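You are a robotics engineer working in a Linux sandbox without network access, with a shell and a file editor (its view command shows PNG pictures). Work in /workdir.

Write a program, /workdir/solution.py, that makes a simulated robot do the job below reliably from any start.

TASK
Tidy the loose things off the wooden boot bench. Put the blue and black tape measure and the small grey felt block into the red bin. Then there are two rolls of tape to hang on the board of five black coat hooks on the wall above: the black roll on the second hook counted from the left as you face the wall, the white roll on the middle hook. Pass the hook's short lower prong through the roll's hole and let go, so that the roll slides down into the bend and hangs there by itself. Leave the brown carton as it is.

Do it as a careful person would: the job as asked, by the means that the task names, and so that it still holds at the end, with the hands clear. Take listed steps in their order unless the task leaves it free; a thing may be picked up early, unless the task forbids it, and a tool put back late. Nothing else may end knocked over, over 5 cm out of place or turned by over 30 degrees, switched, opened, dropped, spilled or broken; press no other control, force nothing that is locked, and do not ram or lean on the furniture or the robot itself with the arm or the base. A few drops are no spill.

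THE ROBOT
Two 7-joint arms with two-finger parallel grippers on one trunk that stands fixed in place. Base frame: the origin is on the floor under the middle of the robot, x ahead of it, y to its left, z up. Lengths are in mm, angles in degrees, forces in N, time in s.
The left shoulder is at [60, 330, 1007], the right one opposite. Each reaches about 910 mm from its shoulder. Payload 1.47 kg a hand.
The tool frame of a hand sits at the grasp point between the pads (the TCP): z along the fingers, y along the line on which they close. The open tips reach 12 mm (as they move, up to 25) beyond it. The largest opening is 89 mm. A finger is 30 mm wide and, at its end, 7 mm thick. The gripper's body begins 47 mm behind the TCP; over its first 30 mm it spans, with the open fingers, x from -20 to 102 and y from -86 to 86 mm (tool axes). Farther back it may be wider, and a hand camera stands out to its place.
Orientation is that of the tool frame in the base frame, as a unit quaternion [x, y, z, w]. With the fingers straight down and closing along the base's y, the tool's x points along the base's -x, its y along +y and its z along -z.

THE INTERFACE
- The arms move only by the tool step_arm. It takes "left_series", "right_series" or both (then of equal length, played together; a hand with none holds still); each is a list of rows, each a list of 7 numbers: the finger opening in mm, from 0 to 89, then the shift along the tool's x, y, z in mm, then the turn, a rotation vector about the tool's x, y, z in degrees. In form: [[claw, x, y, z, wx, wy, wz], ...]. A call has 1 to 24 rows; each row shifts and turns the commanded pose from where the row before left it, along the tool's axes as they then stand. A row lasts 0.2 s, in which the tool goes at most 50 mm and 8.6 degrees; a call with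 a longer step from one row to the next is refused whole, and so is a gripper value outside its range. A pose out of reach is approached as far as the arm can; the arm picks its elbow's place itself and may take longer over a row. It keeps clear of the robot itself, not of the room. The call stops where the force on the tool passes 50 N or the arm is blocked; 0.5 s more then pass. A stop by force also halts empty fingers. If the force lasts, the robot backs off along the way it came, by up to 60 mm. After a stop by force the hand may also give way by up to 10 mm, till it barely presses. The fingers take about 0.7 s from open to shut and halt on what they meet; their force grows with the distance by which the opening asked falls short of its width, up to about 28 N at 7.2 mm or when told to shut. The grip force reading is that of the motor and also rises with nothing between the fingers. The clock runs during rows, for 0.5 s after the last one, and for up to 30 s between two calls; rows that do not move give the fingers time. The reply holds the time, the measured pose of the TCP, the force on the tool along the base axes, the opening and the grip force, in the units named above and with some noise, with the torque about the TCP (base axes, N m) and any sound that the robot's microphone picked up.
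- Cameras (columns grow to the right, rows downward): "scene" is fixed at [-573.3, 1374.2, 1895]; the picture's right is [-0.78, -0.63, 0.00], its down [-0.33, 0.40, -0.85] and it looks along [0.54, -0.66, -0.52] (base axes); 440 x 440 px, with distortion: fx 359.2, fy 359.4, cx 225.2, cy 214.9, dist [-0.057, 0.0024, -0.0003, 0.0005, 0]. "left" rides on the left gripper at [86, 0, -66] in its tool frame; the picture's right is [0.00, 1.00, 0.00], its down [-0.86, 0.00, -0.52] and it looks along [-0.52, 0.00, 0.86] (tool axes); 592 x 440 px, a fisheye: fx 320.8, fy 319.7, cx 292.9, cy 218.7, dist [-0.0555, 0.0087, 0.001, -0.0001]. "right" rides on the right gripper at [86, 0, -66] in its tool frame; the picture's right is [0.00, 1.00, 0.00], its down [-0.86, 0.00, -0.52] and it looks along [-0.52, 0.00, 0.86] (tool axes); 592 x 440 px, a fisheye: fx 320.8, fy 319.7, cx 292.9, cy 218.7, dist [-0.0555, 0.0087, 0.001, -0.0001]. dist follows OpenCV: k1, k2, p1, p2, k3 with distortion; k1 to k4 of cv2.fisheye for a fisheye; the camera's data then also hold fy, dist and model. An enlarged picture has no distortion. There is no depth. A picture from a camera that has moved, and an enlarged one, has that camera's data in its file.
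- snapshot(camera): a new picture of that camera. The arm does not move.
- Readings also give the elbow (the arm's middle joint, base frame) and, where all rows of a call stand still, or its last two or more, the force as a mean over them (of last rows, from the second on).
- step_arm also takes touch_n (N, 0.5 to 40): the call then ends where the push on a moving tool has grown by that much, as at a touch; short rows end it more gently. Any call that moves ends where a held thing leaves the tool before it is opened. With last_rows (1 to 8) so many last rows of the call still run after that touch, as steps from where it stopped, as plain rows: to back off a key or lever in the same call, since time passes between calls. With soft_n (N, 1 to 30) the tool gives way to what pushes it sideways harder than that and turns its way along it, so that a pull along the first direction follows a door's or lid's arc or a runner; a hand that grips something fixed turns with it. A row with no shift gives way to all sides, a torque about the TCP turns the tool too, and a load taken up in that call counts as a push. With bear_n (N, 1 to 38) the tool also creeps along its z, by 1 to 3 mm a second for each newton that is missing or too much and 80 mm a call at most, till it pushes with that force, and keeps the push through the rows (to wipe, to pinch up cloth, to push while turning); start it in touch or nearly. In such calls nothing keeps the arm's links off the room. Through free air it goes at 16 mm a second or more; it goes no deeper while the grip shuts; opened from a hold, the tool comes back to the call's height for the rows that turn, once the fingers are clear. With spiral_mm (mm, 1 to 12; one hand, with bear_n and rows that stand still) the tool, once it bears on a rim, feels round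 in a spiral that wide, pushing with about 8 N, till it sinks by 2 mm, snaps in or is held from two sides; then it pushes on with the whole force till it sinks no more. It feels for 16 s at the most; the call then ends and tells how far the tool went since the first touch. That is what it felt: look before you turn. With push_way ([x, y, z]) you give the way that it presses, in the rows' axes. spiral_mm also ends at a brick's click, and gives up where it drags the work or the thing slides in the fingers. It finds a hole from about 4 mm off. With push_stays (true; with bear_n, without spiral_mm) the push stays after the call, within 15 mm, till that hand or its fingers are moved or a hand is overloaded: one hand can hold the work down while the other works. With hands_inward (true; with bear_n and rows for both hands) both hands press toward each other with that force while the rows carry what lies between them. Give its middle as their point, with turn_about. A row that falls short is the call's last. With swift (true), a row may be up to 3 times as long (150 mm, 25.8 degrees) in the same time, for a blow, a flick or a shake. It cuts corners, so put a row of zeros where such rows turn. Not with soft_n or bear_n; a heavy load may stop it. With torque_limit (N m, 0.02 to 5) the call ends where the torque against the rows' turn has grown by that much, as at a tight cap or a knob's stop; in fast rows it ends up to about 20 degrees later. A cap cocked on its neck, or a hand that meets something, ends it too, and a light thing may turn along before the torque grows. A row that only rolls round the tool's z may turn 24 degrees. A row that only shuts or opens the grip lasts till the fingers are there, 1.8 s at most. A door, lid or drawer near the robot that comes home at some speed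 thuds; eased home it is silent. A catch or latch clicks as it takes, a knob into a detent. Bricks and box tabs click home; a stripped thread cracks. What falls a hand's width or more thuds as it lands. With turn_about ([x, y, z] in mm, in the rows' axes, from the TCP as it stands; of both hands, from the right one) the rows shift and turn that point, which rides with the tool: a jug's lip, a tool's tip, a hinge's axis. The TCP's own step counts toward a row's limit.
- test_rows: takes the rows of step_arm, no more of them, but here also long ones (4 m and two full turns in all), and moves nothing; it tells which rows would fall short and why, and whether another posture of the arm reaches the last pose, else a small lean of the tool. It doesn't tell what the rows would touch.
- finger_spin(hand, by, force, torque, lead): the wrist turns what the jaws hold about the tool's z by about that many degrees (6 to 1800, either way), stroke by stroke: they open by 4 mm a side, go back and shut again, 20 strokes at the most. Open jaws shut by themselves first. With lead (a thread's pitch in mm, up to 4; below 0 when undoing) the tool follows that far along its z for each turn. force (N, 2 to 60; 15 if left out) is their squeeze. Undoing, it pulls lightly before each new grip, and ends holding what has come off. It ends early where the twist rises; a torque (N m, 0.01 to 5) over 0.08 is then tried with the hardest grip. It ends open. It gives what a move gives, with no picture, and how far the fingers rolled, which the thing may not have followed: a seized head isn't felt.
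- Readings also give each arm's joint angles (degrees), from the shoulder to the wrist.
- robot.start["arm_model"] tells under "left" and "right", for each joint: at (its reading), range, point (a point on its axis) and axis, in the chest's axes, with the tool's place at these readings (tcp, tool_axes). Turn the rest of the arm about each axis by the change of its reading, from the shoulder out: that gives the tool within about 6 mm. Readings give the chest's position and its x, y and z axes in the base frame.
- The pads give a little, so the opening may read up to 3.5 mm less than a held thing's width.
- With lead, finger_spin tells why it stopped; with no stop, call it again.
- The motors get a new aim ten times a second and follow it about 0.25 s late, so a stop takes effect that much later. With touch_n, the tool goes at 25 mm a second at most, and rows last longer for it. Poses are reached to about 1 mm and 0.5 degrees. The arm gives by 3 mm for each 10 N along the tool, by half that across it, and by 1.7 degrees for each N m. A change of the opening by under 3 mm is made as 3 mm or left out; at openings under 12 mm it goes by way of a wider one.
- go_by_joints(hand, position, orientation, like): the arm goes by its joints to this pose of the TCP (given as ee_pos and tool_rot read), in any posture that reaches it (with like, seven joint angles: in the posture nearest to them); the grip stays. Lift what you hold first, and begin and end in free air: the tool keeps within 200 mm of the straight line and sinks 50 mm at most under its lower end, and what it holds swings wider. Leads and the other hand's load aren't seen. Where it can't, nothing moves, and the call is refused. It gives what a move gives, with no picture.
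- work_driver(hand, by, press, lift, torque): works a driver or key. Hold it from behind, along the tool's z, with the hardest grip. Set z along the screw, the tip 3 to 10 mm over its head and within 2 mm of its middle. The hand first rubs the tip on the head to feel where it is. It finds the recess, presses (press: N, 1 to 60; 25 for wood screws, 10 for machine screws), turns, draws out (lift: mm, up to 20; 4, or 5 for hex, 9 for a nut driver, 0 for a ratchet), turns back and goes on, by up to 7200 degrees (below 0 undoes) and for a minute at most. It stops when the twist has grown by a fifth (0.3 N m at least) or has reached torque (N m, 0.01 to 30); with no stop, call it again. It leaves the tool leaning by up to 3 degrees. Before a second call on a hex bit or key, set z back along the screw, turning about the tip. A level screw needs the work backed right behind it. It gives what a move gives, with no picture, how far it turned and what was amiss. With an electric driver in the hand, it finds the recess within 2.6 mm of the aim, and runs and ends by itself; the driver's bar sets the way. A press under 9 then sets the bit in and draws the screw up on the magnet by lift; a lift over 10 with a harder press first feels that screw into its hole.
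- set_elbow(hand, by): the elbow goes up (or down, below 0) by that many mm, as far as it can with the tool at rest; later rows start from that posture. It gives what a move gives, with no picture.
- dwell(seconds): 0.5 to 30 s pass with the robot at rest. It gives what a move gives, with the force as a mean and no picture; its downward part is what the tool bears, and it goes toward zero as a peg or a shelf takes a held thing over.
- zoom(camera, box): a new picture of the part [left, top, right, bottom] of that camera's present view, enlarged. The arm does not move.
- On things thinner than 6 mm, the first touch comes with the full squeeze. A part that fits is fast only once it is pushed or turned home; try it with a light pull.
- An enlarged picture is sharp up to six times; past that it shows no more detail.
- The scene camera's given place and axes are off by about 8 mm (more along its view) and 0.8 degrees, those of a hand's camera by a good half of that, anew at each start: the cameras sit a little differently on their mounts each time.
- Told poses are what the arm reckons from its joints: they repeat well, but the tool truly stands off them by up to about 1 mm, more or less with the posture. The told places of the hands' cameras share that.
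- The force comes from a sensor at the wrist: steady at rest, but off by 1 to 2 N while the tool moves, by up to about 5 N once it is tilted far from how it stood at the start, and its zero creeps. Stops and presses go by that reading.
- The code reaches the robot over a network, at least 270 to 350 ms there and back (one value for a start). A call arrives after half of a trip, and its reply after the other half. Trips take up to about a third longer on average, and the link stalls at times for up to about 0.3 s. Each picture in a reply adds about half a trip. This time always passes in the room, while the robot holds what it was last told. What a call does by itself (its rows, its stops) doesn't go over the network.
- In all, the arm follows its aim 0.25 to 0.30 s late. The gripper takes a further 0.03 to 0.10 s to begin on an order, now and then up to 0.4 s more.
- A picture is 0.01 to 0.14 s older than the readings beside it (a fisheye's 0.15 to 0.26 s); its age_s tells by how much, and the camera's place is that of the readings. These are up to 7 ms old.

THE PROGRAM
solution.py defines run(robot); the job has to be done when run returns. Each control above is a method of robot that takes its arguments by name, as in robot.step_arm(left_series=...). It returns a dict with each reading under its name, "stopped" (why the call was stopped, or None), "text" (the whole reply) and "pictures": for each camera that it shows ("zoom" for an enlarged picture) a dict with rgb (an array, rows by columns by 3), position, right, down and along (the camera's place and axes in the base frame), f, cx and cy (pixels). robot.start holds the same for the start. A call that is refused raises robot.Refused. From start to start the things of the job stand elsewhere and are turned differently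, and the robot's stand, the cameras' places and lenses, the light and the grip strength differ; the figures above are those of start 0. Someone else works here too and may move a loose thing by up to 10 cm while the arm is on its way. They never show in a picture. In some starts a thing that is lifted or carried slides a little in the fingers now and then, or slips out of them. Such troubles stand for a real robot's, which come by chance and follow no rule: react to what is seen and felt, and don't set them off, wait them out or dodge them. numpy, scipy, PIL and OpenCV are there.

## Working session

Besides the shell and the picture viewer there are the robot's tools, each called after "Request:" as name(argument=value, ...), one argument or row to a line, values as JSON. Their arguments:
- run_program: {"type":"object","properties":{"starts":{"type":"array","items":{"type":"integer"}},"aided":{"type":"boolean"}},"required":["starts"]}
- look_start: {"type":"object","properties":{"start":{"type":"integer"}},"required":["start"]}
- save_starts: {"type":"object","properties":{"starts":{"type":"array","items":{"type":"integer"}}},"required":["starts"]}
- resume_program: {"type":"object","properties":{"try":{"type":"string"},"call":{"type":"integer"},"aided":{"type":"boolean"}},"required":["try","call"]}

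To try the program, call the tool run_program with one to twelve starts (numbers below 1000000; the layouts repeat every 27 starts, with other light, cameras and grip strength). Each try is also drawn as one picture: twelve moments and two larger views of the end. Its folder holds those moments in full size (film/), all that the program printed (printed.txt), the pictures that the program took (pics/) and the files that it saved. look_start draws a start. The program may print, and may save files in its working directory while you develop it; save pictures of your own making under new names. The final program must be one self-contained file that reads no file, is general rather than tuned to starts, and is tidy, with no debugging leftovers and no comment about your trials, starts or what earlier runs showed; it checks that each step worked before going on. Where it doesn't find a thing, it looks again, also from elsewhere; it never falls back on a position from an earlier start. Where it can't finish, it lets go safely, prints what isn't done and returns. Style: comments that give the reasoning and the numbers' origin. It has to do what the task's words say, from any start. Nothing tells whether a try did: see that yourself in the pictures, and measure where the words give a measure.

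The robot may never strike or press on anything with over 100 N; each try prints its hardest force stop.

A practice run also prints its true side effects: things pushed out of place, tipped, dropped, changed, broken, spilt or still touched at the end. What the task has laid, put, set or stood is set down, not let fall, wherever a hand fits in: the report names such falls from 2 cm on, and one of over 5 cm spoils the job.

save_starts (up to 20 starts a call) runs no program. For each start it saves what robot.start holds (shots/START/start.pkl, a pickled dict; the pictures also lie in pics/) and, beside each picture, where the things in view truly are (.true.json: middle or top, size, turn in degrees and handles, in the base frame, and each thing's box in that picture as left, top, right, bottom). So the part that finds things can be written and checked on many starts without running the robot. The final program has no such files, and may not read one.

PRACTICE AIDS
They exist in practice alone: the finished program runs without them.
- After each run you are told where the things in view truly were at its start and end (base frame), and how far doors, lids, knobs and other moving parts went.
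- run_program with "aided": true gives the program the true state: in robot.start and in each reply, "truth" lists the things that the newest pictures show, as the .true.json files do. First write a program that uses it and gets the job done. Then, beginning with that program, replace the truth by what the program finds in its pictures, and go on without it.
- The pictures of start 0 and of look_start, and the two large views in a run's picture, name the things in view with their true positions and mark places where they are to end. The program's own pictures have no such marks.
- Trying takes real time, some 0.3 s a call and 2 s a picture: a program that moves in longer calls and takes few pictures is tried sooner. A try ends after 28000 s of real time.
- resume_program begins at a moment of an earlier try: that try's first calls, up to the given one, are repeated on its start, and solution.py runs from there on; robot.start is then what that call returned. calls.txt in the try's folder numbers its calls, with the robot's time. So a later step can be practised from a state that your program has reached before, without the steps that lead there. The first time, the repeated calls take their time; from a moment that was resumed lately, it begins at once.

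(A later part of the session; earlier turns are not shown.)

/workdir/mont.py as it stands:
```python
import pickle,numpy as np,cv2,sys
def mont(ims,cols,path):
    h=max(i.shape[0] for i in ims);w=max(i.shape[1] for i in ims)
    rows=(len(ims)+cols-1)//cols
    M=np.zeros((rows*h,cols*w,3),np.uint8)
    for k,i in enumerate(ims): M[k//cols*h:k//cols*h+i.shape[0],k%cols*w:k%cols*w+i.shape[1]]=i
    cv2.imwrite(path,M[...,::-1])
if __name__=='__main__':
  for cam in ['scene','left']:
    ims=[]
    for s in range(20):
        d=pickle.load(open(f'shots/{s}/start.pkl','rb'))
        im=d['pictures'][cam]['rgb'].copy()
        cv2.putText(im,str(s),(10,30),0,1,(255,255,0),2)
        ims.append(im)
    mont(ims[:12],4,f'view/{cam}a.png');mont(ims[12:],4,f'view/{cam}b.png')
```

```bash
cd /workdir; cat > tab.py <<'E'
import json,pickle,glob,numpy as np,sys
def truth(s):
    T={}
    for c in ['scene','left','right']:
        for t in json.load(open(f'shots/{s}/pics/000_{c}.true.json'))['things']:
            p=t.get('centre',t.get('top'))
            T[(t['name'],tuple(p))]=t
    return list(T.values())
if __name__=='__main__':
  for s in range(40):
    d=pickle.load(open(f'shots/{s}/start.pkl','rb'))
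    print(s,'chest',d['chest position'],'L',d['left_ee_pos'],'R',d['right_ee_pos'],d['pictures']['left']['rgb'].shape,d['pictures']['left']['f'],d['pictures']['scene']['rgb'].shape,d['pictures']['scene']['f'])
    print('    ',' | '.join(f"{t['name'][:6] if t['name']!='tape measure' else 'TM'} {[int(x) for x in t.get('centre',t.get('top'))]} {int(t['yaw'])}"+(f" t{t['tilt']}" if t.get('tilt',0)>1 else '') for t in sorted(truth(s),key=lambda t:t['name'])))
E
python3 tab.py
```

```text
0 chest [-0.0, -0.1, 1006.9] L [327.1, 330.1, 1229.5] R [327.4, -329.5, 1229.3] (440, 592, 3) 320.8 (440, 440, 3) 359.2
     felt b [390, 451, 477] -19 | parts  [607, 82, 490] 5 | second [180, 732, 1568] -45 | TM [471, 275, 493] 41 | tape r [134, 700, 480] -45 | tape r [233, 601, 480] -45 | third  [279, 633, 1568] -45
1 chest [0.0, 0.1, 1007.0] L [326.9, 329.8, 1229.9] R [327.0, -330.2, 1229.6] (440, 592, 3) 320.8 (440, 440, 3) 343.0
     felt b [459, 41, 477] 88 | parts  [477, -421, 490] -112 | second [645, 240, 1568] -90 | TM [421, -97, 493] -38 | tape r [590, 250, 480] -90 | tape r [590, 110, 480] -90 | third  [645, 100, 1568] -90
2 chest [0.0, -0.2, 1007.0] L [327.3, 330.0, 1229.6] R [327.1, -329.9, 1229.2] (440, 592, 3) 320.8 (440, 440, 3) 404.7
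     felt b [506, -167, 477] -104 | parts  [532, -429, 490] 72 | second [645, 340, 1568] -90 | TM [500, -44, 493] -3 | tape r [590, 350, 480] -90 | tape r [590, 210, 480] -90 | third  [645, 200, 1568] -90
3 chest [0.2, 0.1, 1007.1] L [327.1, 330.2, 1229.7] R [327.0, -330.4, 1229.3] (440, 592, 3) 320.8 (440, 440, 3) 420.2
     felt b [643, -70, 477] -65 | parts  [453, -433, 490] -118 | second [645, 340, 1568] -90 | TM [453, -124, 493] 53 | tape r [590, 350, 480] -90 | tape r [590, 210, 480] -90 | third  [645, 200, 1568] -90
4 chest [0.1, -0.1, 1006.9] L [327.2, 331.0, 1229.3] R [327.0, -330.0, 1229.4] (440, 592, 3) 320.8 (440, 440, 3) 306.1
     felt b [372, 31, 477] -96 | parts  [468, -409, 490] -62 | second [595, 390, 1568] -90 | TM [368, -155, 493] 113 | tape r [540, 400, 480] -90 | tape r [540, 260, 480] -90 | third  [595, 250, 1568] -90
5 chest [0.0, -0.1, 1007.0] L [326.6, 330.8, 1229.2] R [326.9, -329.6, 1229.6] (440, 592, 3) 320.8 (440, 440, 3) 397.1
     felt b [639, -221, 477] -153 | parts  [472, -358, 490] 154 | second [645, 290, 1568] -90 | TM [469, -155, 493] 111 | tape r [590, 300, 480] -90 | tape r [590, 160, 480] -90 | third  [645, 150, 1568] -90
6 chest [0.0, -0.0, 1006.9] L [327.0, 330.4, 1229.5] R [327.0, -330.9, 1229.4] (440, 592, 3) 320.8 (440, 440, 3) 339.5
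     felt b [573, 96, 477] -82 | parts  [554, -419, 490] 111 | second [645, 340, 1568] -90 | TM [569, -140, 493] 77 | tape r [590, 350, 480] -90 | tape r [590, 210, 480] -90 | third  [645, 200, 1568] -90
7 chest [-0.2, -0.1, 1007.1] L [327.2, 330.6, 1229.6] R [327.2, -330.2, 1229.4] (440, 592, 3) 320.8 (440, 440, 3) 496.0
     felt b [422, -43, 477] -113 | parts  [577, -345, 490] -86 | second [645, 390, 1568] -90 | TM [596, -107, 493] -70 | tape r [590, 400, 480] -90 | tape r [590, 260, 480] -90 | third  [645, 250, 1568] -90
8 chest [0.0, 0.1, 1006.9] L [326.9, 330.2, 1229.4] R [327.0, -330.1, 1229.7] (440, 592, 3) 320.8 (440, 440, 3) 284.7
     felt b [566, 75, 477] -93 | parts  [562, -342, 490] -38 | second [645, 340, 1568] -90 | TM [406, -22, 493] -68 | tape r [590, 350, 480] -90 | tape r [590, 210, 480] -90 | third  [645, 200, 1568] -90
9 chest [0.0, 0.0, 1007.0] L [327.4, 329.6, 1229.4] R [327.2, -330.2, 1229.2] (440, 592, 3) 320.8 (440, 440, 3) 392.9
     felt b [603, 24, 477] 141 | parts  [539, -449, 490] -24 | second [595, 290, 1568] -90 | TM [479, -248, 493] -160 | tape r [540, 300, 480] -90 | tape r [540, 160, 480] -90 | third  [595, 150, 1568] -90
10 chest [0.0, -0.0, 1007.0] L [327.4, 330.8, 1229.1] R [326.9, -329.8, 1229.2] (440, 592, 3) 320.8 (440, 440, 3) 479.8
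     felt b [538, 76, 477] 158 | parts  [617, -106, 490] 177 | second [645, 390, 1568] -90 | TM [371, 73, 493] 4 | tape r [590, 400, 480] -90 | tape r [590, 260, 480] -90 | third  [645, 250, 1568] -90
11 chest [0.3, -0.0, 1007.1] L [327.3, 329.9, 1229.8] R [326.7, -329.7, 1229.3] (440, 592, 3) 320.8 (440, 440, 3) 304.0
     felt b [628, 32, 477] 103 | parts  [655, -384, 490] 98 | second [795, 390, 1568] -90 | TM [539, 0, 493] 27 | tape r [740, 400, 480] -90 | tape r [740, 260, 480] -90 | third  [795, 250, 1568] -90
12 chest [-0.2, 0.0, 1006.8] L [327.0, 330.1, 1229.7] R [326.9, -330.4, 1229.9] (440, 592, 3) 320.8 (440, 440, 3) 271.0
     felt b [390, 519, 477] 139 | parts  [509, 65, 490] 35 | second [180, 732, 1568] -45 | TM [607, 320, 493] -75 | tape r [134, 700, 480] -45 | tape r [233, 601, 480] -45 | third  [279, 633, 1568] -45
13 chest [-0.1, 0.1, 1007.0] L [326.7, 331.0, 1228.9] R [326.6, -330.0, 1229.1] (440, 592, 3) 320.8 (440, 440, 3) 332.9
     felt b [479, 142, 477] -96 | parts  [629, -390, 490] 169 | second [695, 390, 1568] -90 | TM [611, -118, 493] 175 | tape r [640, 400, 480] -90 | tape r [640, 260, 480] -90 | third  [695, 250, 1568] -90
14 chest [0.0, -0.0, 1006.8] L [326.7, 329.6, 1229.4] R [326.9, -329.8, 1229.3] (440, 592, 3) 320.8 (440, 440, 3) 459.3
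     felt b [455, 122, 477] 27 | parts  [517, -292, 490] 3 | second [695, 390, 1568] -90 | TM [586, -117, 493] -154 | tape r [640, 400, 480] -90 | tape r [640, 260, 480] -90 | third  [695, 250, 1568] -90
15 chest [0.0, 0.0, 1007.0] L [327.3, 330.3, 1229.7] R [327.1, -329.9, 1229.6] (440, 592, 3) 320.8 (440, 440, 3) 394.4
     felt b [443, 297, 477] 99 | parts  [659, 160, 490] 158 | second [216, 767, 1568] -45 | TM [276, 444, 493] 140 | tape r [170, 735, 480] -45 | tape r [269, 636, 480] -45 | third  [315, 668, 1568] -45
16 chest [0.2, 0.1, 1007.0] L [327.3, 330.3, 1229.3] R [326.8, -330.2, 1229.5] (440, 592, 3) 320.8 (440, 440, 3) 381.9
     felt b [508, 219, 477] -178 | parts  [539, -315, 490] 175 | second [595, 490, 1568] -90 | TM [613, -96, 493] 179 | tape r [540, 500, 480] -90 | tape r [540, 360, 480] -90 | third  [595, 350, 1568] -90
17 chest [0.0, 0.1, 1007.0] L [326.9, 329.7, 1230.1] R [327.0, -330.1, 1229.7] (440, 592, 3) 320.8 (440, 440, 3) 370.3
     felt b [619, -106, 477] 177 | parts  [430, -550, 490] -30 | second [645, 140, 1568] -90 | TM [478, -136, 493] -178 | tape r [590, 150, 480] -90 | tape r [590, 10, 480] -90 | third  [645, 0, 1568] -90
18 chest [-0.1, -0.0, 1007.1] L [327.4, 331.0, 1229.3] R [326.9, -330.3, 1229.7] (440, 592, 3) 320.8 (440, 440, 3) 429.2
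     felt b [462, -53, 477] -158 | parts  [529, -380, 490] 161 | second [595, 290, 1568] -90 | TM [533, -201, 493] 119 | tape r [540, 300, 480] -90 | tape r [540, 160, 480] -90 | third  [595, 150, 1568] -90
19 chest [0.0, 0.3, 1006.9] L [327.0, 330.0, 1229.5] R [327.0, -329.9, 1229.4] (440, 592, 3) 320.8 (440, 440, 3) 359.2
     felt b [547, -13, 477] 95 | parts  [521, -463, 490] -131 | second [645, 340, 1568] -90 | TM [392, 24, 493] 52 | tape r [590, 350, 480] -90 | tape r [590, 210, 480] -90 | third  [645, 200, 1568] -90
20 chest [-0.0, 0.2, 1006.9] L [327.0, 330.1, 1229.6] R [326.3, -330.0, 1229.4] (440, 592, 3) 320.8 (440, 440, 3) 290.4
     felt b [385, -101, 477] 109 | parts  [454, -382, 490] 43 | second [645, 290, 1568] -90 | TM [558, -144, 493] 149 | tape r [590, 300, 480] -90 | tape r [590, 160, 480] -90 | third  [645, 150, 1568] -90
21 chest [0.0, -0.2, 1007.1] L [327.3, 330.2, 1229.2] R [327.3, -330.1, 1229.3] (440, 592, 3) 320.8 (440, 440, 3) 336.2
     felt b [592, -132, 477] -120 | parts  [419, -349, 490] 113 | second [595, 290, 1568] -90 | TM [372, -139, 493] 157 | tape r [540, 300, 480] -90 | tape r [540, 160, 480] -90 | third  [595, 150, 1568] -90
22 chest [0.0, -0.1, 1007.0] L [327.0, 329.8, 1229.6] R [327.1, -330.4, 1228.9] (440, 592, 3) 320.8 (440, 440, 3) 318.2
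     felt b [382, -611, 477] 136 | parts  [78, -671, 490] -49 | second [697, -286, 1568] -135 | TM [292, -348, 493] 67 | tape r [665, -240, 480] -135 | tape r [566, -339, 480] -135 | third  [598, -385, 1568] -135
23 chest [-0.0, 0.0, 1006.8] L [326.8, 329.7, 1229.4] R [327.1, -330.1, 1229.2] (440, 592, 3) 320.8 (440, 440, 3) 386.7
     felt b [396, 172, 477] -166 | parts  [468, -299, 490] 72 | second [645, 440, 1568] -90 | TM [458, 56, 493] -69 | tape r [590, 450, 480] -90 | tape r [590, 310, 480] -90 | third  [645, 300, 1568] -90
24 chest [0.0, -0.1, 1007.0] L [326.9, 330.5, 1229.7] R [326.9, -330.3, 1229.7] (440, 592, 3) 320.8 (440, 440, 3) 388.6
     felt b [534, 271, 477] -113 | parts  [451, -369, 490] -3 | second [695, 390, 1568] -90 | TM [548, -94, 493] 17 | tape r [640, 400, 480] -90 | tape r [640, 260, 480] -90 | third  [695, 250, 1568] -90
25 chest [0.1, -0.1, 1006.9] L [326.5, 331.2, 1229.6] R [327.5, -329.9, 1229.4] (440, 592, 3) 320.8 (440, 440, 3) 279.3
     felt b [444, 189, 477] 136 | parts  [542, -333, 490] -64 | second [645, 340, 1568] -90 | TM [613, -24, 493] -164 | tape r [590, 350, 480] -90 | tape r [590, 210, 480] -90 | third  [645, 200, 1568] -90
26 chest [-0.1, -0.1, 1007.1] L [326.8, 330.1, 1229.2] R [327.2, -330.2, 1229.2] (440, 592, 3) 320.8 (440, 440, 3) 377.0
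     felt b [526, -102, 477] -7 | parts  [569, -622, 490] 45 | second [695, 90, 1568] -90 | TM [710, -395, 493] -141 | tape r [640, 100, 480] -90 | tape r [640, -40, 480] -90 | third  [695, -50, 1568] -90
27 chest [0.1, -0.2, 1007.0] L [326.5, 329.6, 1229.4] R [327.3, -330.5, 1229.4] (440, 592, 3) 320.8 (440, 440, 3) 370.0
     felt b [390, 451, 477] -19 | parts  [607, 82, 490] 5 | second [180, 732, 1568] -45 | TM [471, 275, 493] 41 | tape r [134, 700, 480] -45 | tape r [233, 601, 480] -45 | third  [279, 633, 1568] -45
28 chest [-0.2, 0.1, 1007.0] L [327.3, 330.0, 1229.6] R [327.0, -329.9, 1229.3] (440, 592, 3) 320.8 (440, 440, 3) 309.8
     felt b [459, 41, 477] 88 | parts  [477, -421, 490] -112 | second [645, 240, 1568] -90 | TM [421, -97, 493] -38 | tape r [590, 250, 480] -90 | tape r [590, 110, 480] -90 | third  [645, 100, 1568] -90
29 chest [0.1, 0.1, 1007.1] L [326.2, 330.0, 1229.2] R [327.4, -330.6, 1229.8] (440, 592, 3) 320.8 (440, 440, 3) 355.6
     felt b [506, -167, 477] -104 | parts  [532, -429, 490] 72 | second [645, 340, 1568] -90 | TM [500, -44, 493] -3 | tape r [590, 350, 480] -90 | tape r [590, 210, 480] -90 | third  [645, 200, 1568] -90
30 chest [-0.1, 0.2, 1007.1] L [327.0, 330.4, 1229.3] R [327.2, -330.5, 1230.2] (440, 592, 3) 320.8 (440, 440, 3) 382.2
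     felt b [643, -70, 477] -65 | parts  [453, -433, 490] -118 | second [645, 340, 1568] -90 | TM [453, -124, 493] 53 | tape r [590, 350, 480] -90 | tape r [590, 210, 480] -90 | third  [645, 200, 1568] -90
31 chest [-0.2, -0.0, 1007.1] L [327.1, 330.2, 1229.3] R [326.8, -330.1, 1229.6] (440, 592, 3) 320.8 (440, 440, 3) 293.6
     felt b [372, 31, 477] -96 | parts  [468, -409, 490] -62 | second [595, 390, 1568] -90 | TM [368, -155, 493] 113 | tape r [540, 400, 480] -90 | tape r [540, 260, 480] -90 | third  [595, 250, 1568] -90
32 chest [0.1, 0.1, 1007.0] L [326.9, 330.5, 1229.7] R [327.0, -330.3, 1229.6] (440, 592, 3) 320.8 (440, 440, 3) 380.1
     felt b [639, -221, 477] -153 | parts  [472, -358, 490] 154 | second [645, 290, 1568] -90 | TM [469, -155, 493] 111 | tape r [590, 300, 480] -90 | tape r [590, 160, 480] -90 | third  [645, 150, 1568] -90
33 chest [0.0, -0.1, 1007.0] L [327.3, 331.1, 1229.5] R [327.1, -330.2, 1229.2] (440, 592, 3) 320.8 (440, 440, 3) 271.8
     felt b [573, 96, 477] -82 | parts  [554, -419, 490] 111 | second [645, 340, 1568] -90 | TM [569, -140, 493] 77 | tape r [590, 350, 480] -90 | tape r [590, 210, 480] -90 | third  [645, 200, 1568] -90
34 chest [0.0, 0.1, 1007.1] L [327.1, 330.4, 1229.4] R [327.4, -330.4, 1229.3] (440, 592, 3) 320.8 (440, 440, 3) 394.2
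     felt b [422, -43, 477] -113 | parts  [577, -345, 490] -86 | second [645, 390, 1568] -90 | TM [596, -107, 493] -70 | tape r [590, 400, 480] -90 | tape r [590, 260, 480] -90 | third  [645, 250, 1568] -90
35 chest [0.0, 0.1, 1007.0] L [327.5, 330.1, 1229.7] R [326.3, -330.5, 1229.7] (440, 592, 3) 320.8 (440, 440, 3) 349.1
     felt b [566, 75, 477] -93 | parts  [562, -342, 490] -38 | second [645, 340, 1568] -90 | TM [406, -22, 493] -68 | tape r [590, 350, 480] -90 | tape r [590, 210, 480] -90 | third  [645, 200, 1568] -90
36 chest [-0.2, 0.0, 1007.0] L [327.7, 330.8, 1229.6] R [326.7, -329.9, 1229.7] (440, 592, 3) 320.8 (440, 440, 3) 337.5
     felt b [603, 24, 477] 141 | parts  [539, -449, 490] -24 | second [595, 290, 1568] -90 | TM [479, -248, 493] -160 | tape r [540, 300, 480] -90 | tape r [540, 160, 480] -90 | third  [595, 150, 1568] -90
37 chest [0.1, 0.0, 1007.1] L [327.7, 331.2, 1229.5] R [327.0, -329.9, 1229.3] (440, 592, 3) 320.8 (440, 440, 3) 303.8
     felt b [538, 76, 477] 158 | parts  [617, -106, 490] 177 | second [645, 390, 1568] -90 | TM [371, 73, 493] 4 | tape r [590, 400, 480] -90 | tape r [590, 260, 480] -90 | third  [645, 250, 1568] -90
38 chest [-0.1, 0.1, 1007.1] L [326.2, 330.6, 1229.9] R [326.9, -330.4, 1229.3] (440, 592, 3) 320.8 (440, 440, 3) 406.7
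     felt b [628, 32, 477] 103 | parts  [655, -384, 490] 98 | second [795, 390, 1568] -90 | TM [539, 0, 493] 27 | tape r [740, 400, 480] -90 | tape r [740, 260, 480] -90 | third  [795, 250, 1568] -90
39 chest [-0.0, -0.0, 1007.1] L [327.2, 330.0, 1229.8] R [327.3, -330.1, 1229.4] (440, 592, 3) 320.8 (440, 440, 3) 561.9
     felt b [390, 519, 477] 139 | parts  [509, 65, 490] 35 | second [180, 732, 1568] -45 | TM [607, 320, 493] -75 | tape r [134, 700, 480] -45 | tape r [233, 601, 480] -45 | third  [279, 633, 1568] -45
```

```bash
cd /workdir; cat > m2.py <<'E'
from mont import *
for cam in ['scene','left','right']:
    ims=[]
    for s in [12,15,16,17,22,26,11,24,23]:
        d=pickle.load(open(f'shots/{s}/start.pkl','rb'))
        im=d['pictures'][cam]['rgb'].copy()
        cv2.putText(im,str(s),(10,30),0,1,(255,255,0),2)
        ims.append(im)
    mont(ims,3,f'view/{cam}c.png')
E
python3 m2.py; ls . runs
```

```text
.:
m2.py
mont.py
pics
runs
shots
start0
tab.py
view

runs:
002_start1
```

View /workdir/view/scenec.png

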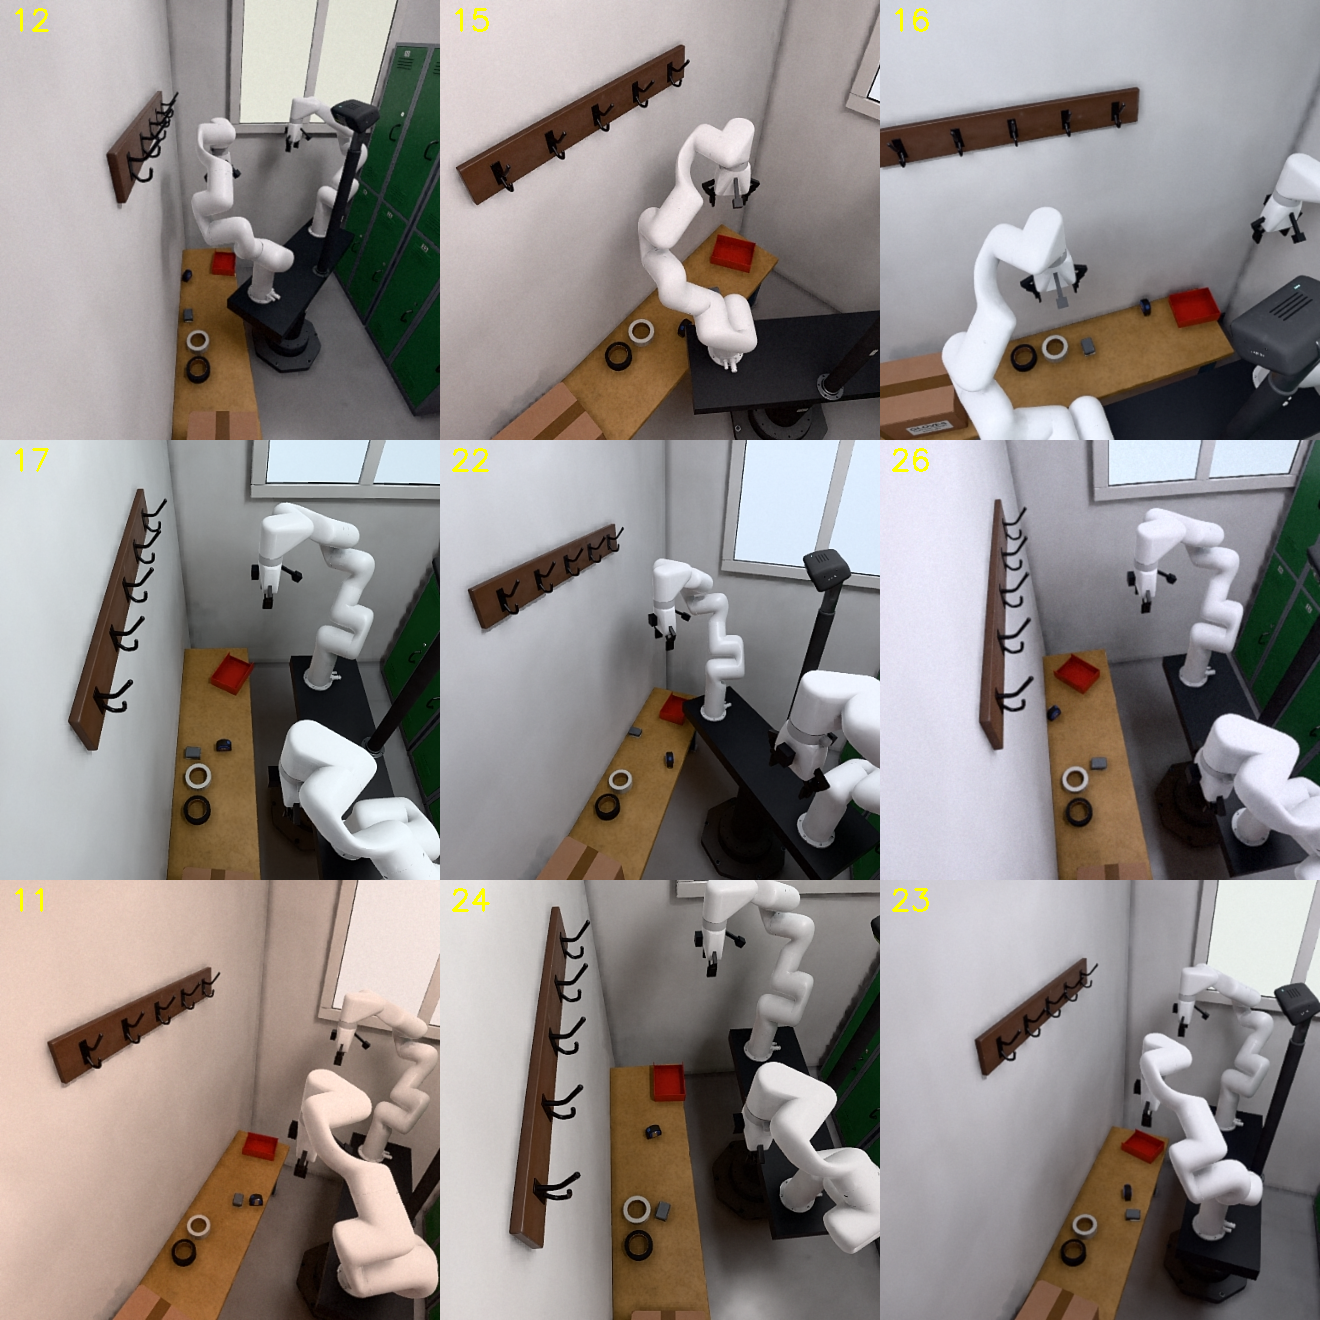

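View /workdir/view/rightc.png

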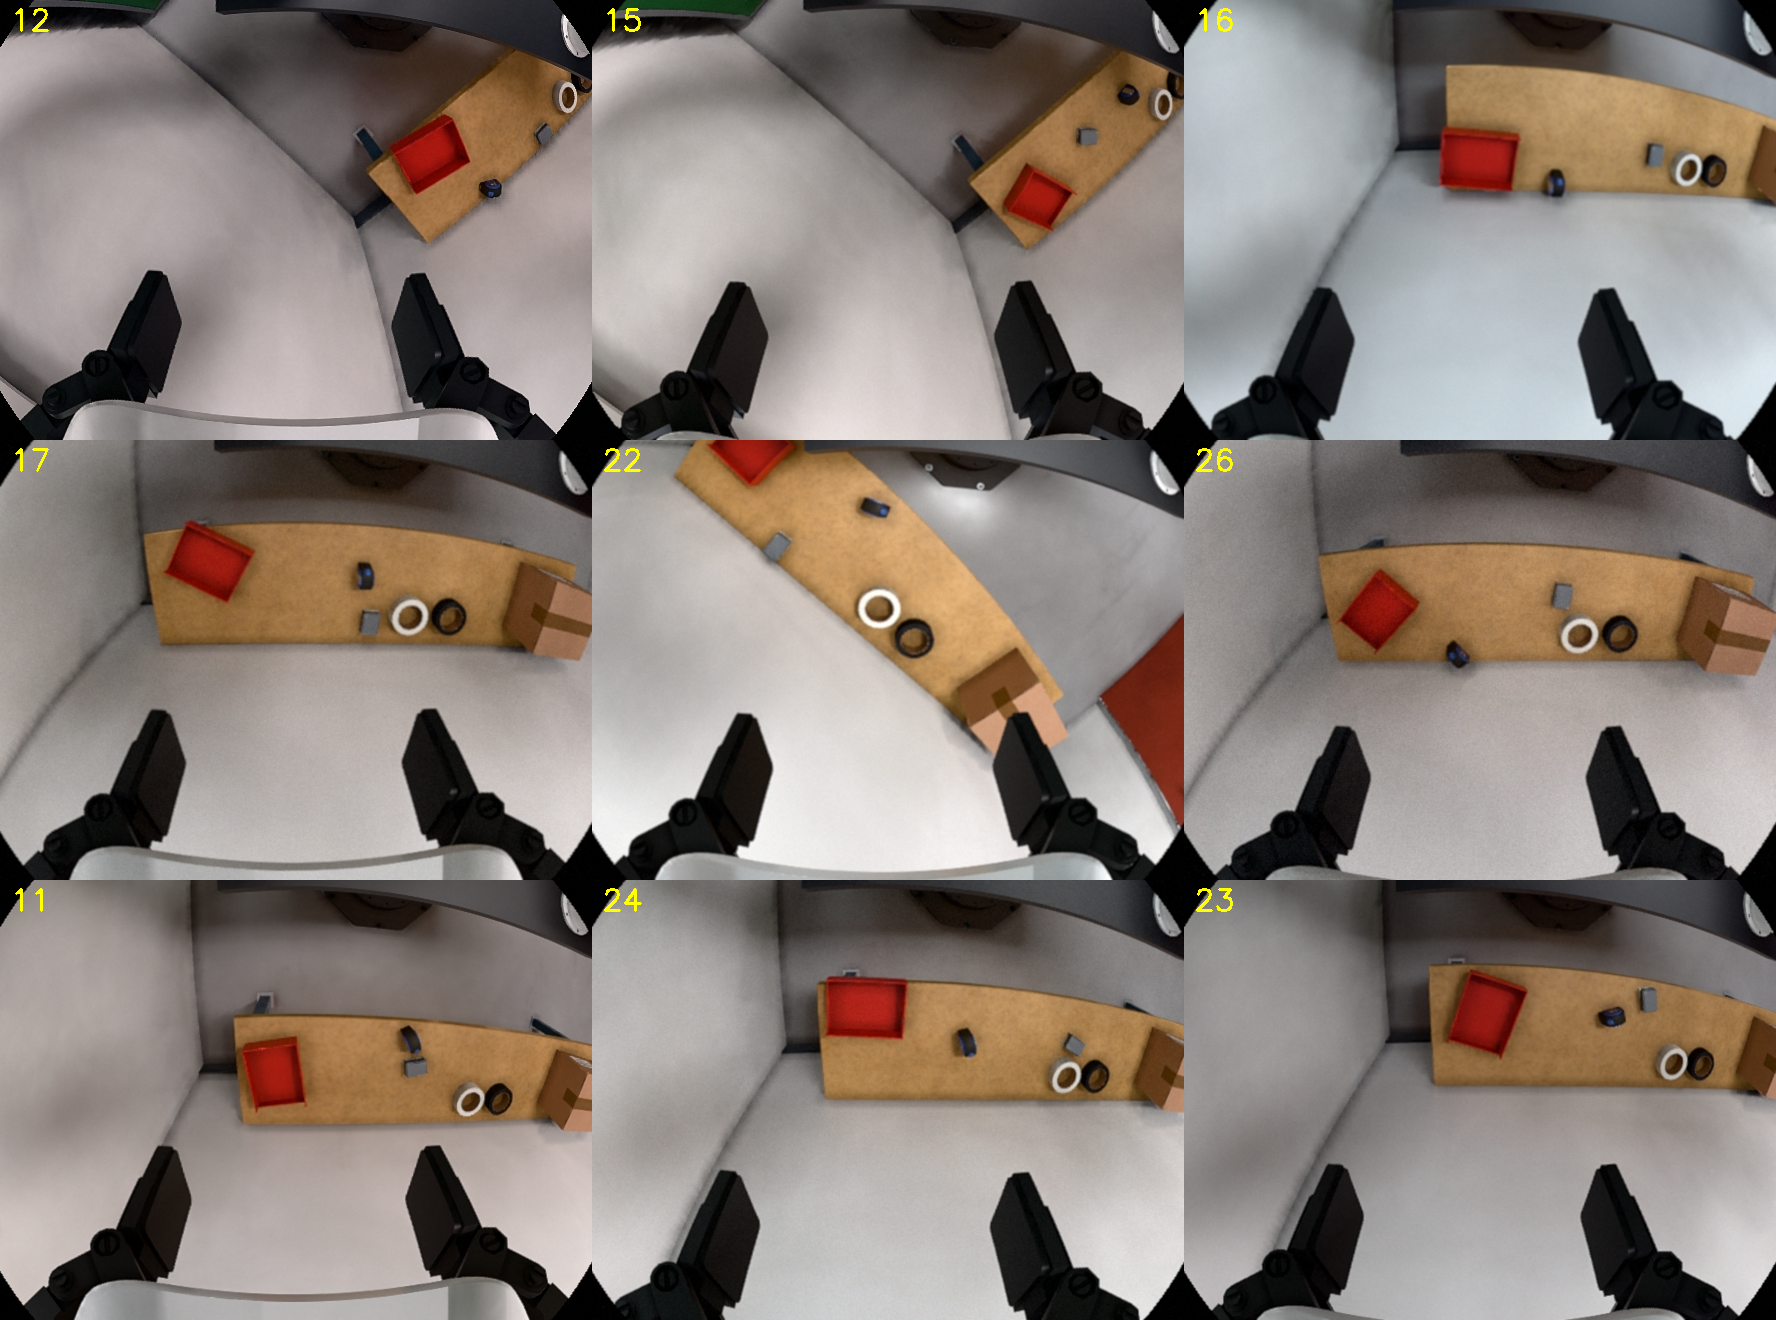

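```bash
cd /workdir; cat > base.py <<'E'
import numpy as np, pickle, time
from scipy.spatial.transform import Rotation as Rot
def unit(v):
    v=np.asarray(v,float); return v/np.linalg.norm(v)
def frame(z,x):
    z=unit(z); x=np.asarray(x,float); x=unit(x-z*(x@z)); return np.c_[x,np.cross(z,x),z]
class H:
    def __init__(s,robot,name):
        s.r=robot;s.n=name;s.up(robot.start);s.g=89;s.log=[]
    def up(s,d):
        s.d=d;s.p=np.array(d[s.n+'_ee_pos'],float);s.R=Rot.from_quat(d[s.n+'_tool_rot']).as_matrix();s.q=np.array(d[s.n+'_joint angles'])
    def rows(s,p,R,mm=40,deg=8):
        w=Rot.from_matrix(s.R.T@R).as_rotvec(degrees=True);dp=np.asarray(p,float)-s.p
        n=int(max(1,np.ceil(np.linalg.norm(dp)/mm),np.ceil(np.linalg.norm(w)/deg)))
        out=[];C=s.R
        for i in range(n):
            out.append([s.g,*map(float,C.T@dp/n),*map(float,w/n)]);C=C@Rot.from_rotvec(w/n,degrees=True).as_matrix()
        return out
    def go(s,p,R=None,mm=40,deg=8,**k):
        R=s.R if R is None else R
        rows=s.rows(p,R,mm,deg)
        for i in range(0,len(rows),24):
            d=s.r.step_arm(**{s.n+'_series':rows[i:i+24]},**k);s.up(d)
            if d['stopped']:break
        print(s.n,'go',np.round(p),'err',np.round(s.p-p,1),round(np.degrees(Rot.from_matrix(s.R.T@R).magnitude()),1),'q',s.q,d['stopped'],'t',d['time'],list(d['pictures']))
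        return d
E
cat base.py > solution.py; cat >> solution.py <<'E'
def run(robot):
    L=H(robot,'left');R=H(robot,'right')
    S={}
    def snap(n,h):
        d=robot.snapshot(camera=h.n);S[n]=d
        return d
    print(robot.start['truth'])
    d=R.go([430,-30,900]);print(d['text']);print(d.keys())
    snap('a',R)
    R.go([430,-60,650]);snap('b',R)
    d=robot.zoom(camera='right',box=[196,100,396,250]);S['bz']=d;print(d['text'],{k:v for k,v in d['pictures']['zoom'].items() if k!='rgb'})
    R.go([430,-330,750]);snap('c',R)
    R.go([327,-330,1229])
    L.go([480,180,750]);snap('d',L)
    L.go([400,240,1230])
    # fingers toward wall, camera below
    Rh=frame([1,0,0],[0,0,-1])
    print(robot.test_rows(left_series=[[89,*map(float,L.R.T@(np.array([450,240,1560])-L.p)),0,-90,0]])['text'])
    print(robot.test_rows(left_series=[[89,*map(float,L.R.T@(np.array([450,240,1560])-L.p)),0,90,0]])['text'])
    L.go([450,240,1560],Rh);snap('e',L)
    L.go([500,240,1600],Rh);snap('f',L)
    S['fz']=robot.zoom(camera='left',box=[216,130,376,290])
    L.go([530,320,1600],frame([1,-0.8,0],[0,0,-1]));snap('g',L)
    S['gz']=robot.zoom(camera='left',box=[216,130,376,290])
    L.go([560,380,1600],frame([0.6,-1,0],[0,0,-1]));snap('h',L)
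    S['hz']=robot.zoom(camera='left',box=[216,130,376,290])
    S['sc']=robot.snapshot(camera='scene')
    pickle.dump(S,open('S.pkl','wb'))
E
```

```text
(no output)
```

Request:
run_program(
  starts=[1],
  aided=true,
)

```text
start 1: the program ran to its end; ended at 35 s after 25 calls; force stops 0; side effects: none; picture: runs/004_start1/film.png
truly, at the start (base frame, mm): tape measure middle [421.0, -97.0, 493.0], turned -38.0 degrees; parts bin middle [477.0, -421.0, 490.0], turned -112.0 degrees; felt block middle [459.0, 41.0, 477.0], turned 88.0 degrees; tape roll middle [590.0, 250.0, 480.0], turned -90.0 degrees; second coat hooks hook top [645.0, 240.0, 1568.0], turned -90.0 degrees; tape roll middle [590.0, 110.0, 480.0], turned -90.0 degrees; third coat hooks hook top [645.0, 100.0, 1568.0], turned -90.0 degrees
truly, at the end (base frame, mm): tape measure middle [421.0, -97.0, 493.0], turned -38.0 degrees; parts bin middle [477.0, -421.0, 490.0], turned -112.0 degrees; felt block middle [459.0, 41.0, 477.0], turned 88.0 degrees; tape roll middle [590.0, 250.0, 480.0], turned -90.0 degrees; second coat hooks hook top [645.0, 240.0, 1568.0], turned -90.0 degrees; tape roll middle [590.0, 110.0, 480.0], turned -90.0 degrees; third coat hooks hook top [645.0, 100.0, 1568.0], turned -90.0 degrees
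0, -31.0, 125.1, -133.8]
left_elbow: [77.9, 532.1, 1225.2]
right_ee_pos: [429.9, -30.4, 899.3]
right_tool_rot: [0.001, 1.0, -0.002, -0.002]
right_contact_force: [0.1, 0.0, 0.1]
right_moment: [0.02, 0.02, 0.0]
right_gripper_width: 88.8
right_gripper_force: 0.1
right_joint angles: [70.7, 6.9, -32.5, 121.6, 4.6, 52.9, -144.3]
right_elbow: [113.2, -264.9, 1293.0]
right joints allow a turn about the tool's z of: [360.0, -30.0]
chest position: [0.0, 0.1, 1007.0]
chest axes: [[1.0, 0.0, 0.0], [0.0, 1.0, 0.0], [0.0, 0.0, 1.0]]
dict_keys(['stopped', 'text', 'time', 'left_ee_pos', 'left_tool_rot', 'left_contact_force', 'left_moment', 'left_gripper_width', 'left_gripper_force', 'left_joint angles', 'left_elbow', 'right_ee_pos', 'right_tool_rot', 'right_contact_force', 'right_moment', 'right_gripper_width', 'right_gripper_force', 'right_joint angles', 'right_elbow', "right joints allow a turn about the tool's z of", 'chest position', 'chest axes', 'truth', 'pictures'])
right go [430 -60 650] err [ 1.2  1.9 -0.3] 0.3 q [  50.2   38.6  -11.   126.4   24.    16.9 -161.5] None t 5.8 []
2.68 times; it has an f, cx and cy of its own {'position': array([344.1, -58.9, 716.1]), 'right': array([ 8.e-04,  1.e+00, -1.e-04]), 'down': array([ 8.571e-01, -6.000e-04,  5.152e-01]), 'along': array([ 5.152e-01, -4.000e-04, -8.571e-01]), 'f': 860.4, 'cx': 285.8, 'cy': 428.5, 'age_s': 0.184}
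right go [ 430 -330  750] err [ 0.8 -0.8  0.8] 0.2 q [ -12.     9.2   11.1  149.7   -4.9   21.3 -176.6] None t 9.3 []
right go [ 327 -330 1229] err [ 0.2  0.4 -0.2] 0.2 q [-122.1   39.5  152.3   99.5  -19.1  115.3 -152.5] None t 14.6 []
left go [480 180 750] err [-0.6  0.  -0.2] 0.1 q [ 127.4  -59.7 -105.1  127.8  -72.5   60.7 -113.5] None t 18.3 []
left go [ 400  240 1230] err [-0.7  0.1  0.2] 0.3 q [ 105.4  -39.6  -47.3   86.5  -32.2  118.3 -131.4] None t 22.2 []
every row is in reach
left hand would fall short: row 1 (row 1: the arm is stretched; short by 272.0 mm and 73.0 degrees; no clear posture reaches the last pose from here)
left go [ 450  240 1560] err [ 0.9 -1.2 -0.7] 0.4 q [  93.5  -44.8  -21.3   94.6  -93.8   71.6 -129.2] None t 26.3 []
left go [ 500  240 1600] err [ 0.3 -0.7  0.3] 0.1 q [ 101.   -35.9  -31.9   78.4  -91.9   66.4 -135.5] None t 27.9 []
left go [ 530  320 1600] err [-1.  -0.5 -2.1] 0.6 q [ 137.6  -63.9  -13.8   66.7  -94.    77.5 -175.6] None t 31.1 []
left go [ 560  380 1600] err [-30.6 -60.   -2.5] 20.9 q [ 137.5  -63.9  -13.8   66.7  -93.9   77.5 -175.5] None t 33.0 []
```

```bash
cd /workdir; ls runs/004_start1 runs/004_start1/pics; head -c 2500 runs/004_start1/printed.txt; cat runs/004_start1/calls.txt | cut -c1-200; python3 -c "
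from mont import *
S=pickle.load(open('runs/004_start1/S.pkl','rb'))
ims=[list(S[k]['pictures'].values())[0]['rgb'] for k in S]
print([i.shape for i in ims],list(S))
mont(ims[:6],3,'view/a.png');mont(ims[6:],3,'view/b.png')
"
```

```text
runs/004_start1:
S.pkl
calls.txt
film
film.png
pics
printed.txt
solution.py

runs/004_start1/pics:
000_left.json
000_left.png
000_right.json
000_right.png
000_scene.json
000_scene.png
002_right.json
002_right.png
005_right.json
005_right.png
006_zoom.json
006_zoom.png
008_right.json
008_right.png
012_left.json
012_left.png
018_left.json
018_left.png
021_left.json
021_left.png
022_zoom.json
022_zoom.png
024_left.json
024_left.png
025_zoom.json
025_zoom.png
028_left.json
028_left.png
029_zoom.json
029_zoom.png
030_scene.json
030_scene.png
[{'name': 'tape measure', 'centre': [421.0, -97.0, 493.0], 'size': [72.0, 32.0, 67.0], 'yaw': -38.0, 'tilt': 1, 'foot_top_z': [460.0, 527.0]}, {'name': 'parts bin', 'centre': [477.0, -421.0, 490.0], 'size': [150.0, 200.0, 60.0], 'yaw': -112.0, 'tilt': 0, 'foot_top_z': [460.0, 520.0]}, {'name': 'felt block', 'centre': [459.0, 41.0, 477.0], 'size': [70.0, 50.0, 35.0], 'yaw': 88.0, 'tilt': 0, 'foot_top_z': [460.0, 495.0]}, {'name': 'tape roll', 'centre': [590.0, 250.0, 480.0], 'size': [112.0, 112.0, 40.0], 'yaw': -90.0, 'tilt': 0, 'foot_top_z': [460.0, 500.0]}, {'name': 'second coat hooks hook', 'top': [645.0, 240.0, 1568.0], 'size': [8.0, 15.0], 'yaw': -90.0}, {'name': 'tape roll', 'centre': [590.0, 110.0, 480.0], 'size': [112.0, 112.0, 40.0], 'yaw': -90.0, 'tilt': 0, 'foot_top_z': [460.0, 500.0]}, {'name': 'third coat hooks hook', 'top': [645.0, 100.0, 1568.0], 'size': [8.0, 15.0], 'yaw': -90.0}]
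right go [430 -30 900] err [-0.1 -0.4 -0.7] 0.3 q [  70.7    6.9  -32.5  121.6    4.6   52.9 -144.3] None t 3.1 []
time: 3.1
left_ee_pos: [326.8, 329.8, 1229.9]
left_tool_rot: [0.001, 1.0, -0.001, 0.001]
left_contact_force: [-0.3, 0.1, -0.1]
left_moment: [-0.02, -0.03, 0.0]
left_gripper_width: 88.8
left_gripper_force: 0.1
left_joint angles: [87.1, -51.3, -32.5, 97.0, -31.0, 125.1, -133.8]
left_elbow: [77.9, 532.1, 1225.2]
right_ee_pos: [429.9, -30.4, 899.3]
right_tool_rot: [0.001, 1.0, -0.002, -0.002]
right_contact_force: [0.1, 0.0, 0.1]
right_moment: [0.02, 0.02, 0.0]
right_gripper_width: 88.8
right_gripper_force: 0.1
right_joint angles: [70.7, 6.9, -32.5, 121.6, 4.6, 52.9, -144.3]
right_elbow: [113.2, -264.9, 1293.0]
right joints allow a turn about the tool's z of: [360.0, -30.0]
chest position: [0.0, 0.1, 1007.0]
chest axes: [[1.0, 0.0, 0.0], [0.0, 1.0, 0.0], [0.0, 0.0, 1.0]]
dict_keys(['stopped', 'text', 'time', 'left_ee_pos', 'left_tool_rot', 'left_contact_force', 'left_moment', 'left_gripper_width', 'left_gripper_force', 'left_joint angles', 'left_elbow', 'right_ee_pos', 'right_tool_rot', 'right_contact_force', 'right_moment', 'right_gripper_width', 'right_gripper_force', 'right_joint angles', 'right_elbow', "right joints allow a turn about the tool's z of", 'chest position', 'chest axes', 'truth', 'pictures'])
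right go [430 -60 650] err [ 1.2  1.9 -0.3] 0.3 q [  50.2   38.6  -11.   126.4   24.    16.9 -161.5] None t 5.8 []
2.68 times; it has an f, cx and cy of its own {'position': array([344.1, -58.9, 716.1]), 'right': array([ 8.e-04,  1.e+00, -1.e-04]), 'do1 3.1 s step_arm
2 3.4 s snapshot
3 5.8 s step_arm
4 6.2 s snapshot
5 6.7 s zoom
6 9.3 s step_arm
7 9.6 s snapshot
8 14.6 s step_arm
9 18.3 s step_arm
10 18.6 s snapshot
11 22.2 s step_arm
12 22.6 s test_rows
13 22.9 s test_rows
14 26.3 s step_arm
15 26.6 s snapshot
16 27.9 s step_arm
17 28.2 s snapshot
18 28.7 s zoom
19 31.1 s step_arm
20 31.3 s snapshot
21 31.8 s zoom
22 33.0 s step_arm
23 33.3 s snapshot
24 33.8 s zoom
25 34.2 s snapshot
[(440, 592, 3), (440, 592, 3), (592, 592, 3), (440, 592, 3), (440, 592, 3), (440, 592, 3), (440, 592, 3), (592, 592, 3), (440, 592, 3), (592, 592, 3), (440, 592, 3), (592, 592, 3), (440, 440, 3)] ['a', 'b', 'bz', 'c', 'd', 'e', 'f', 'fz', 'g', 'gz', 'h', 'hz', 'sc']
```

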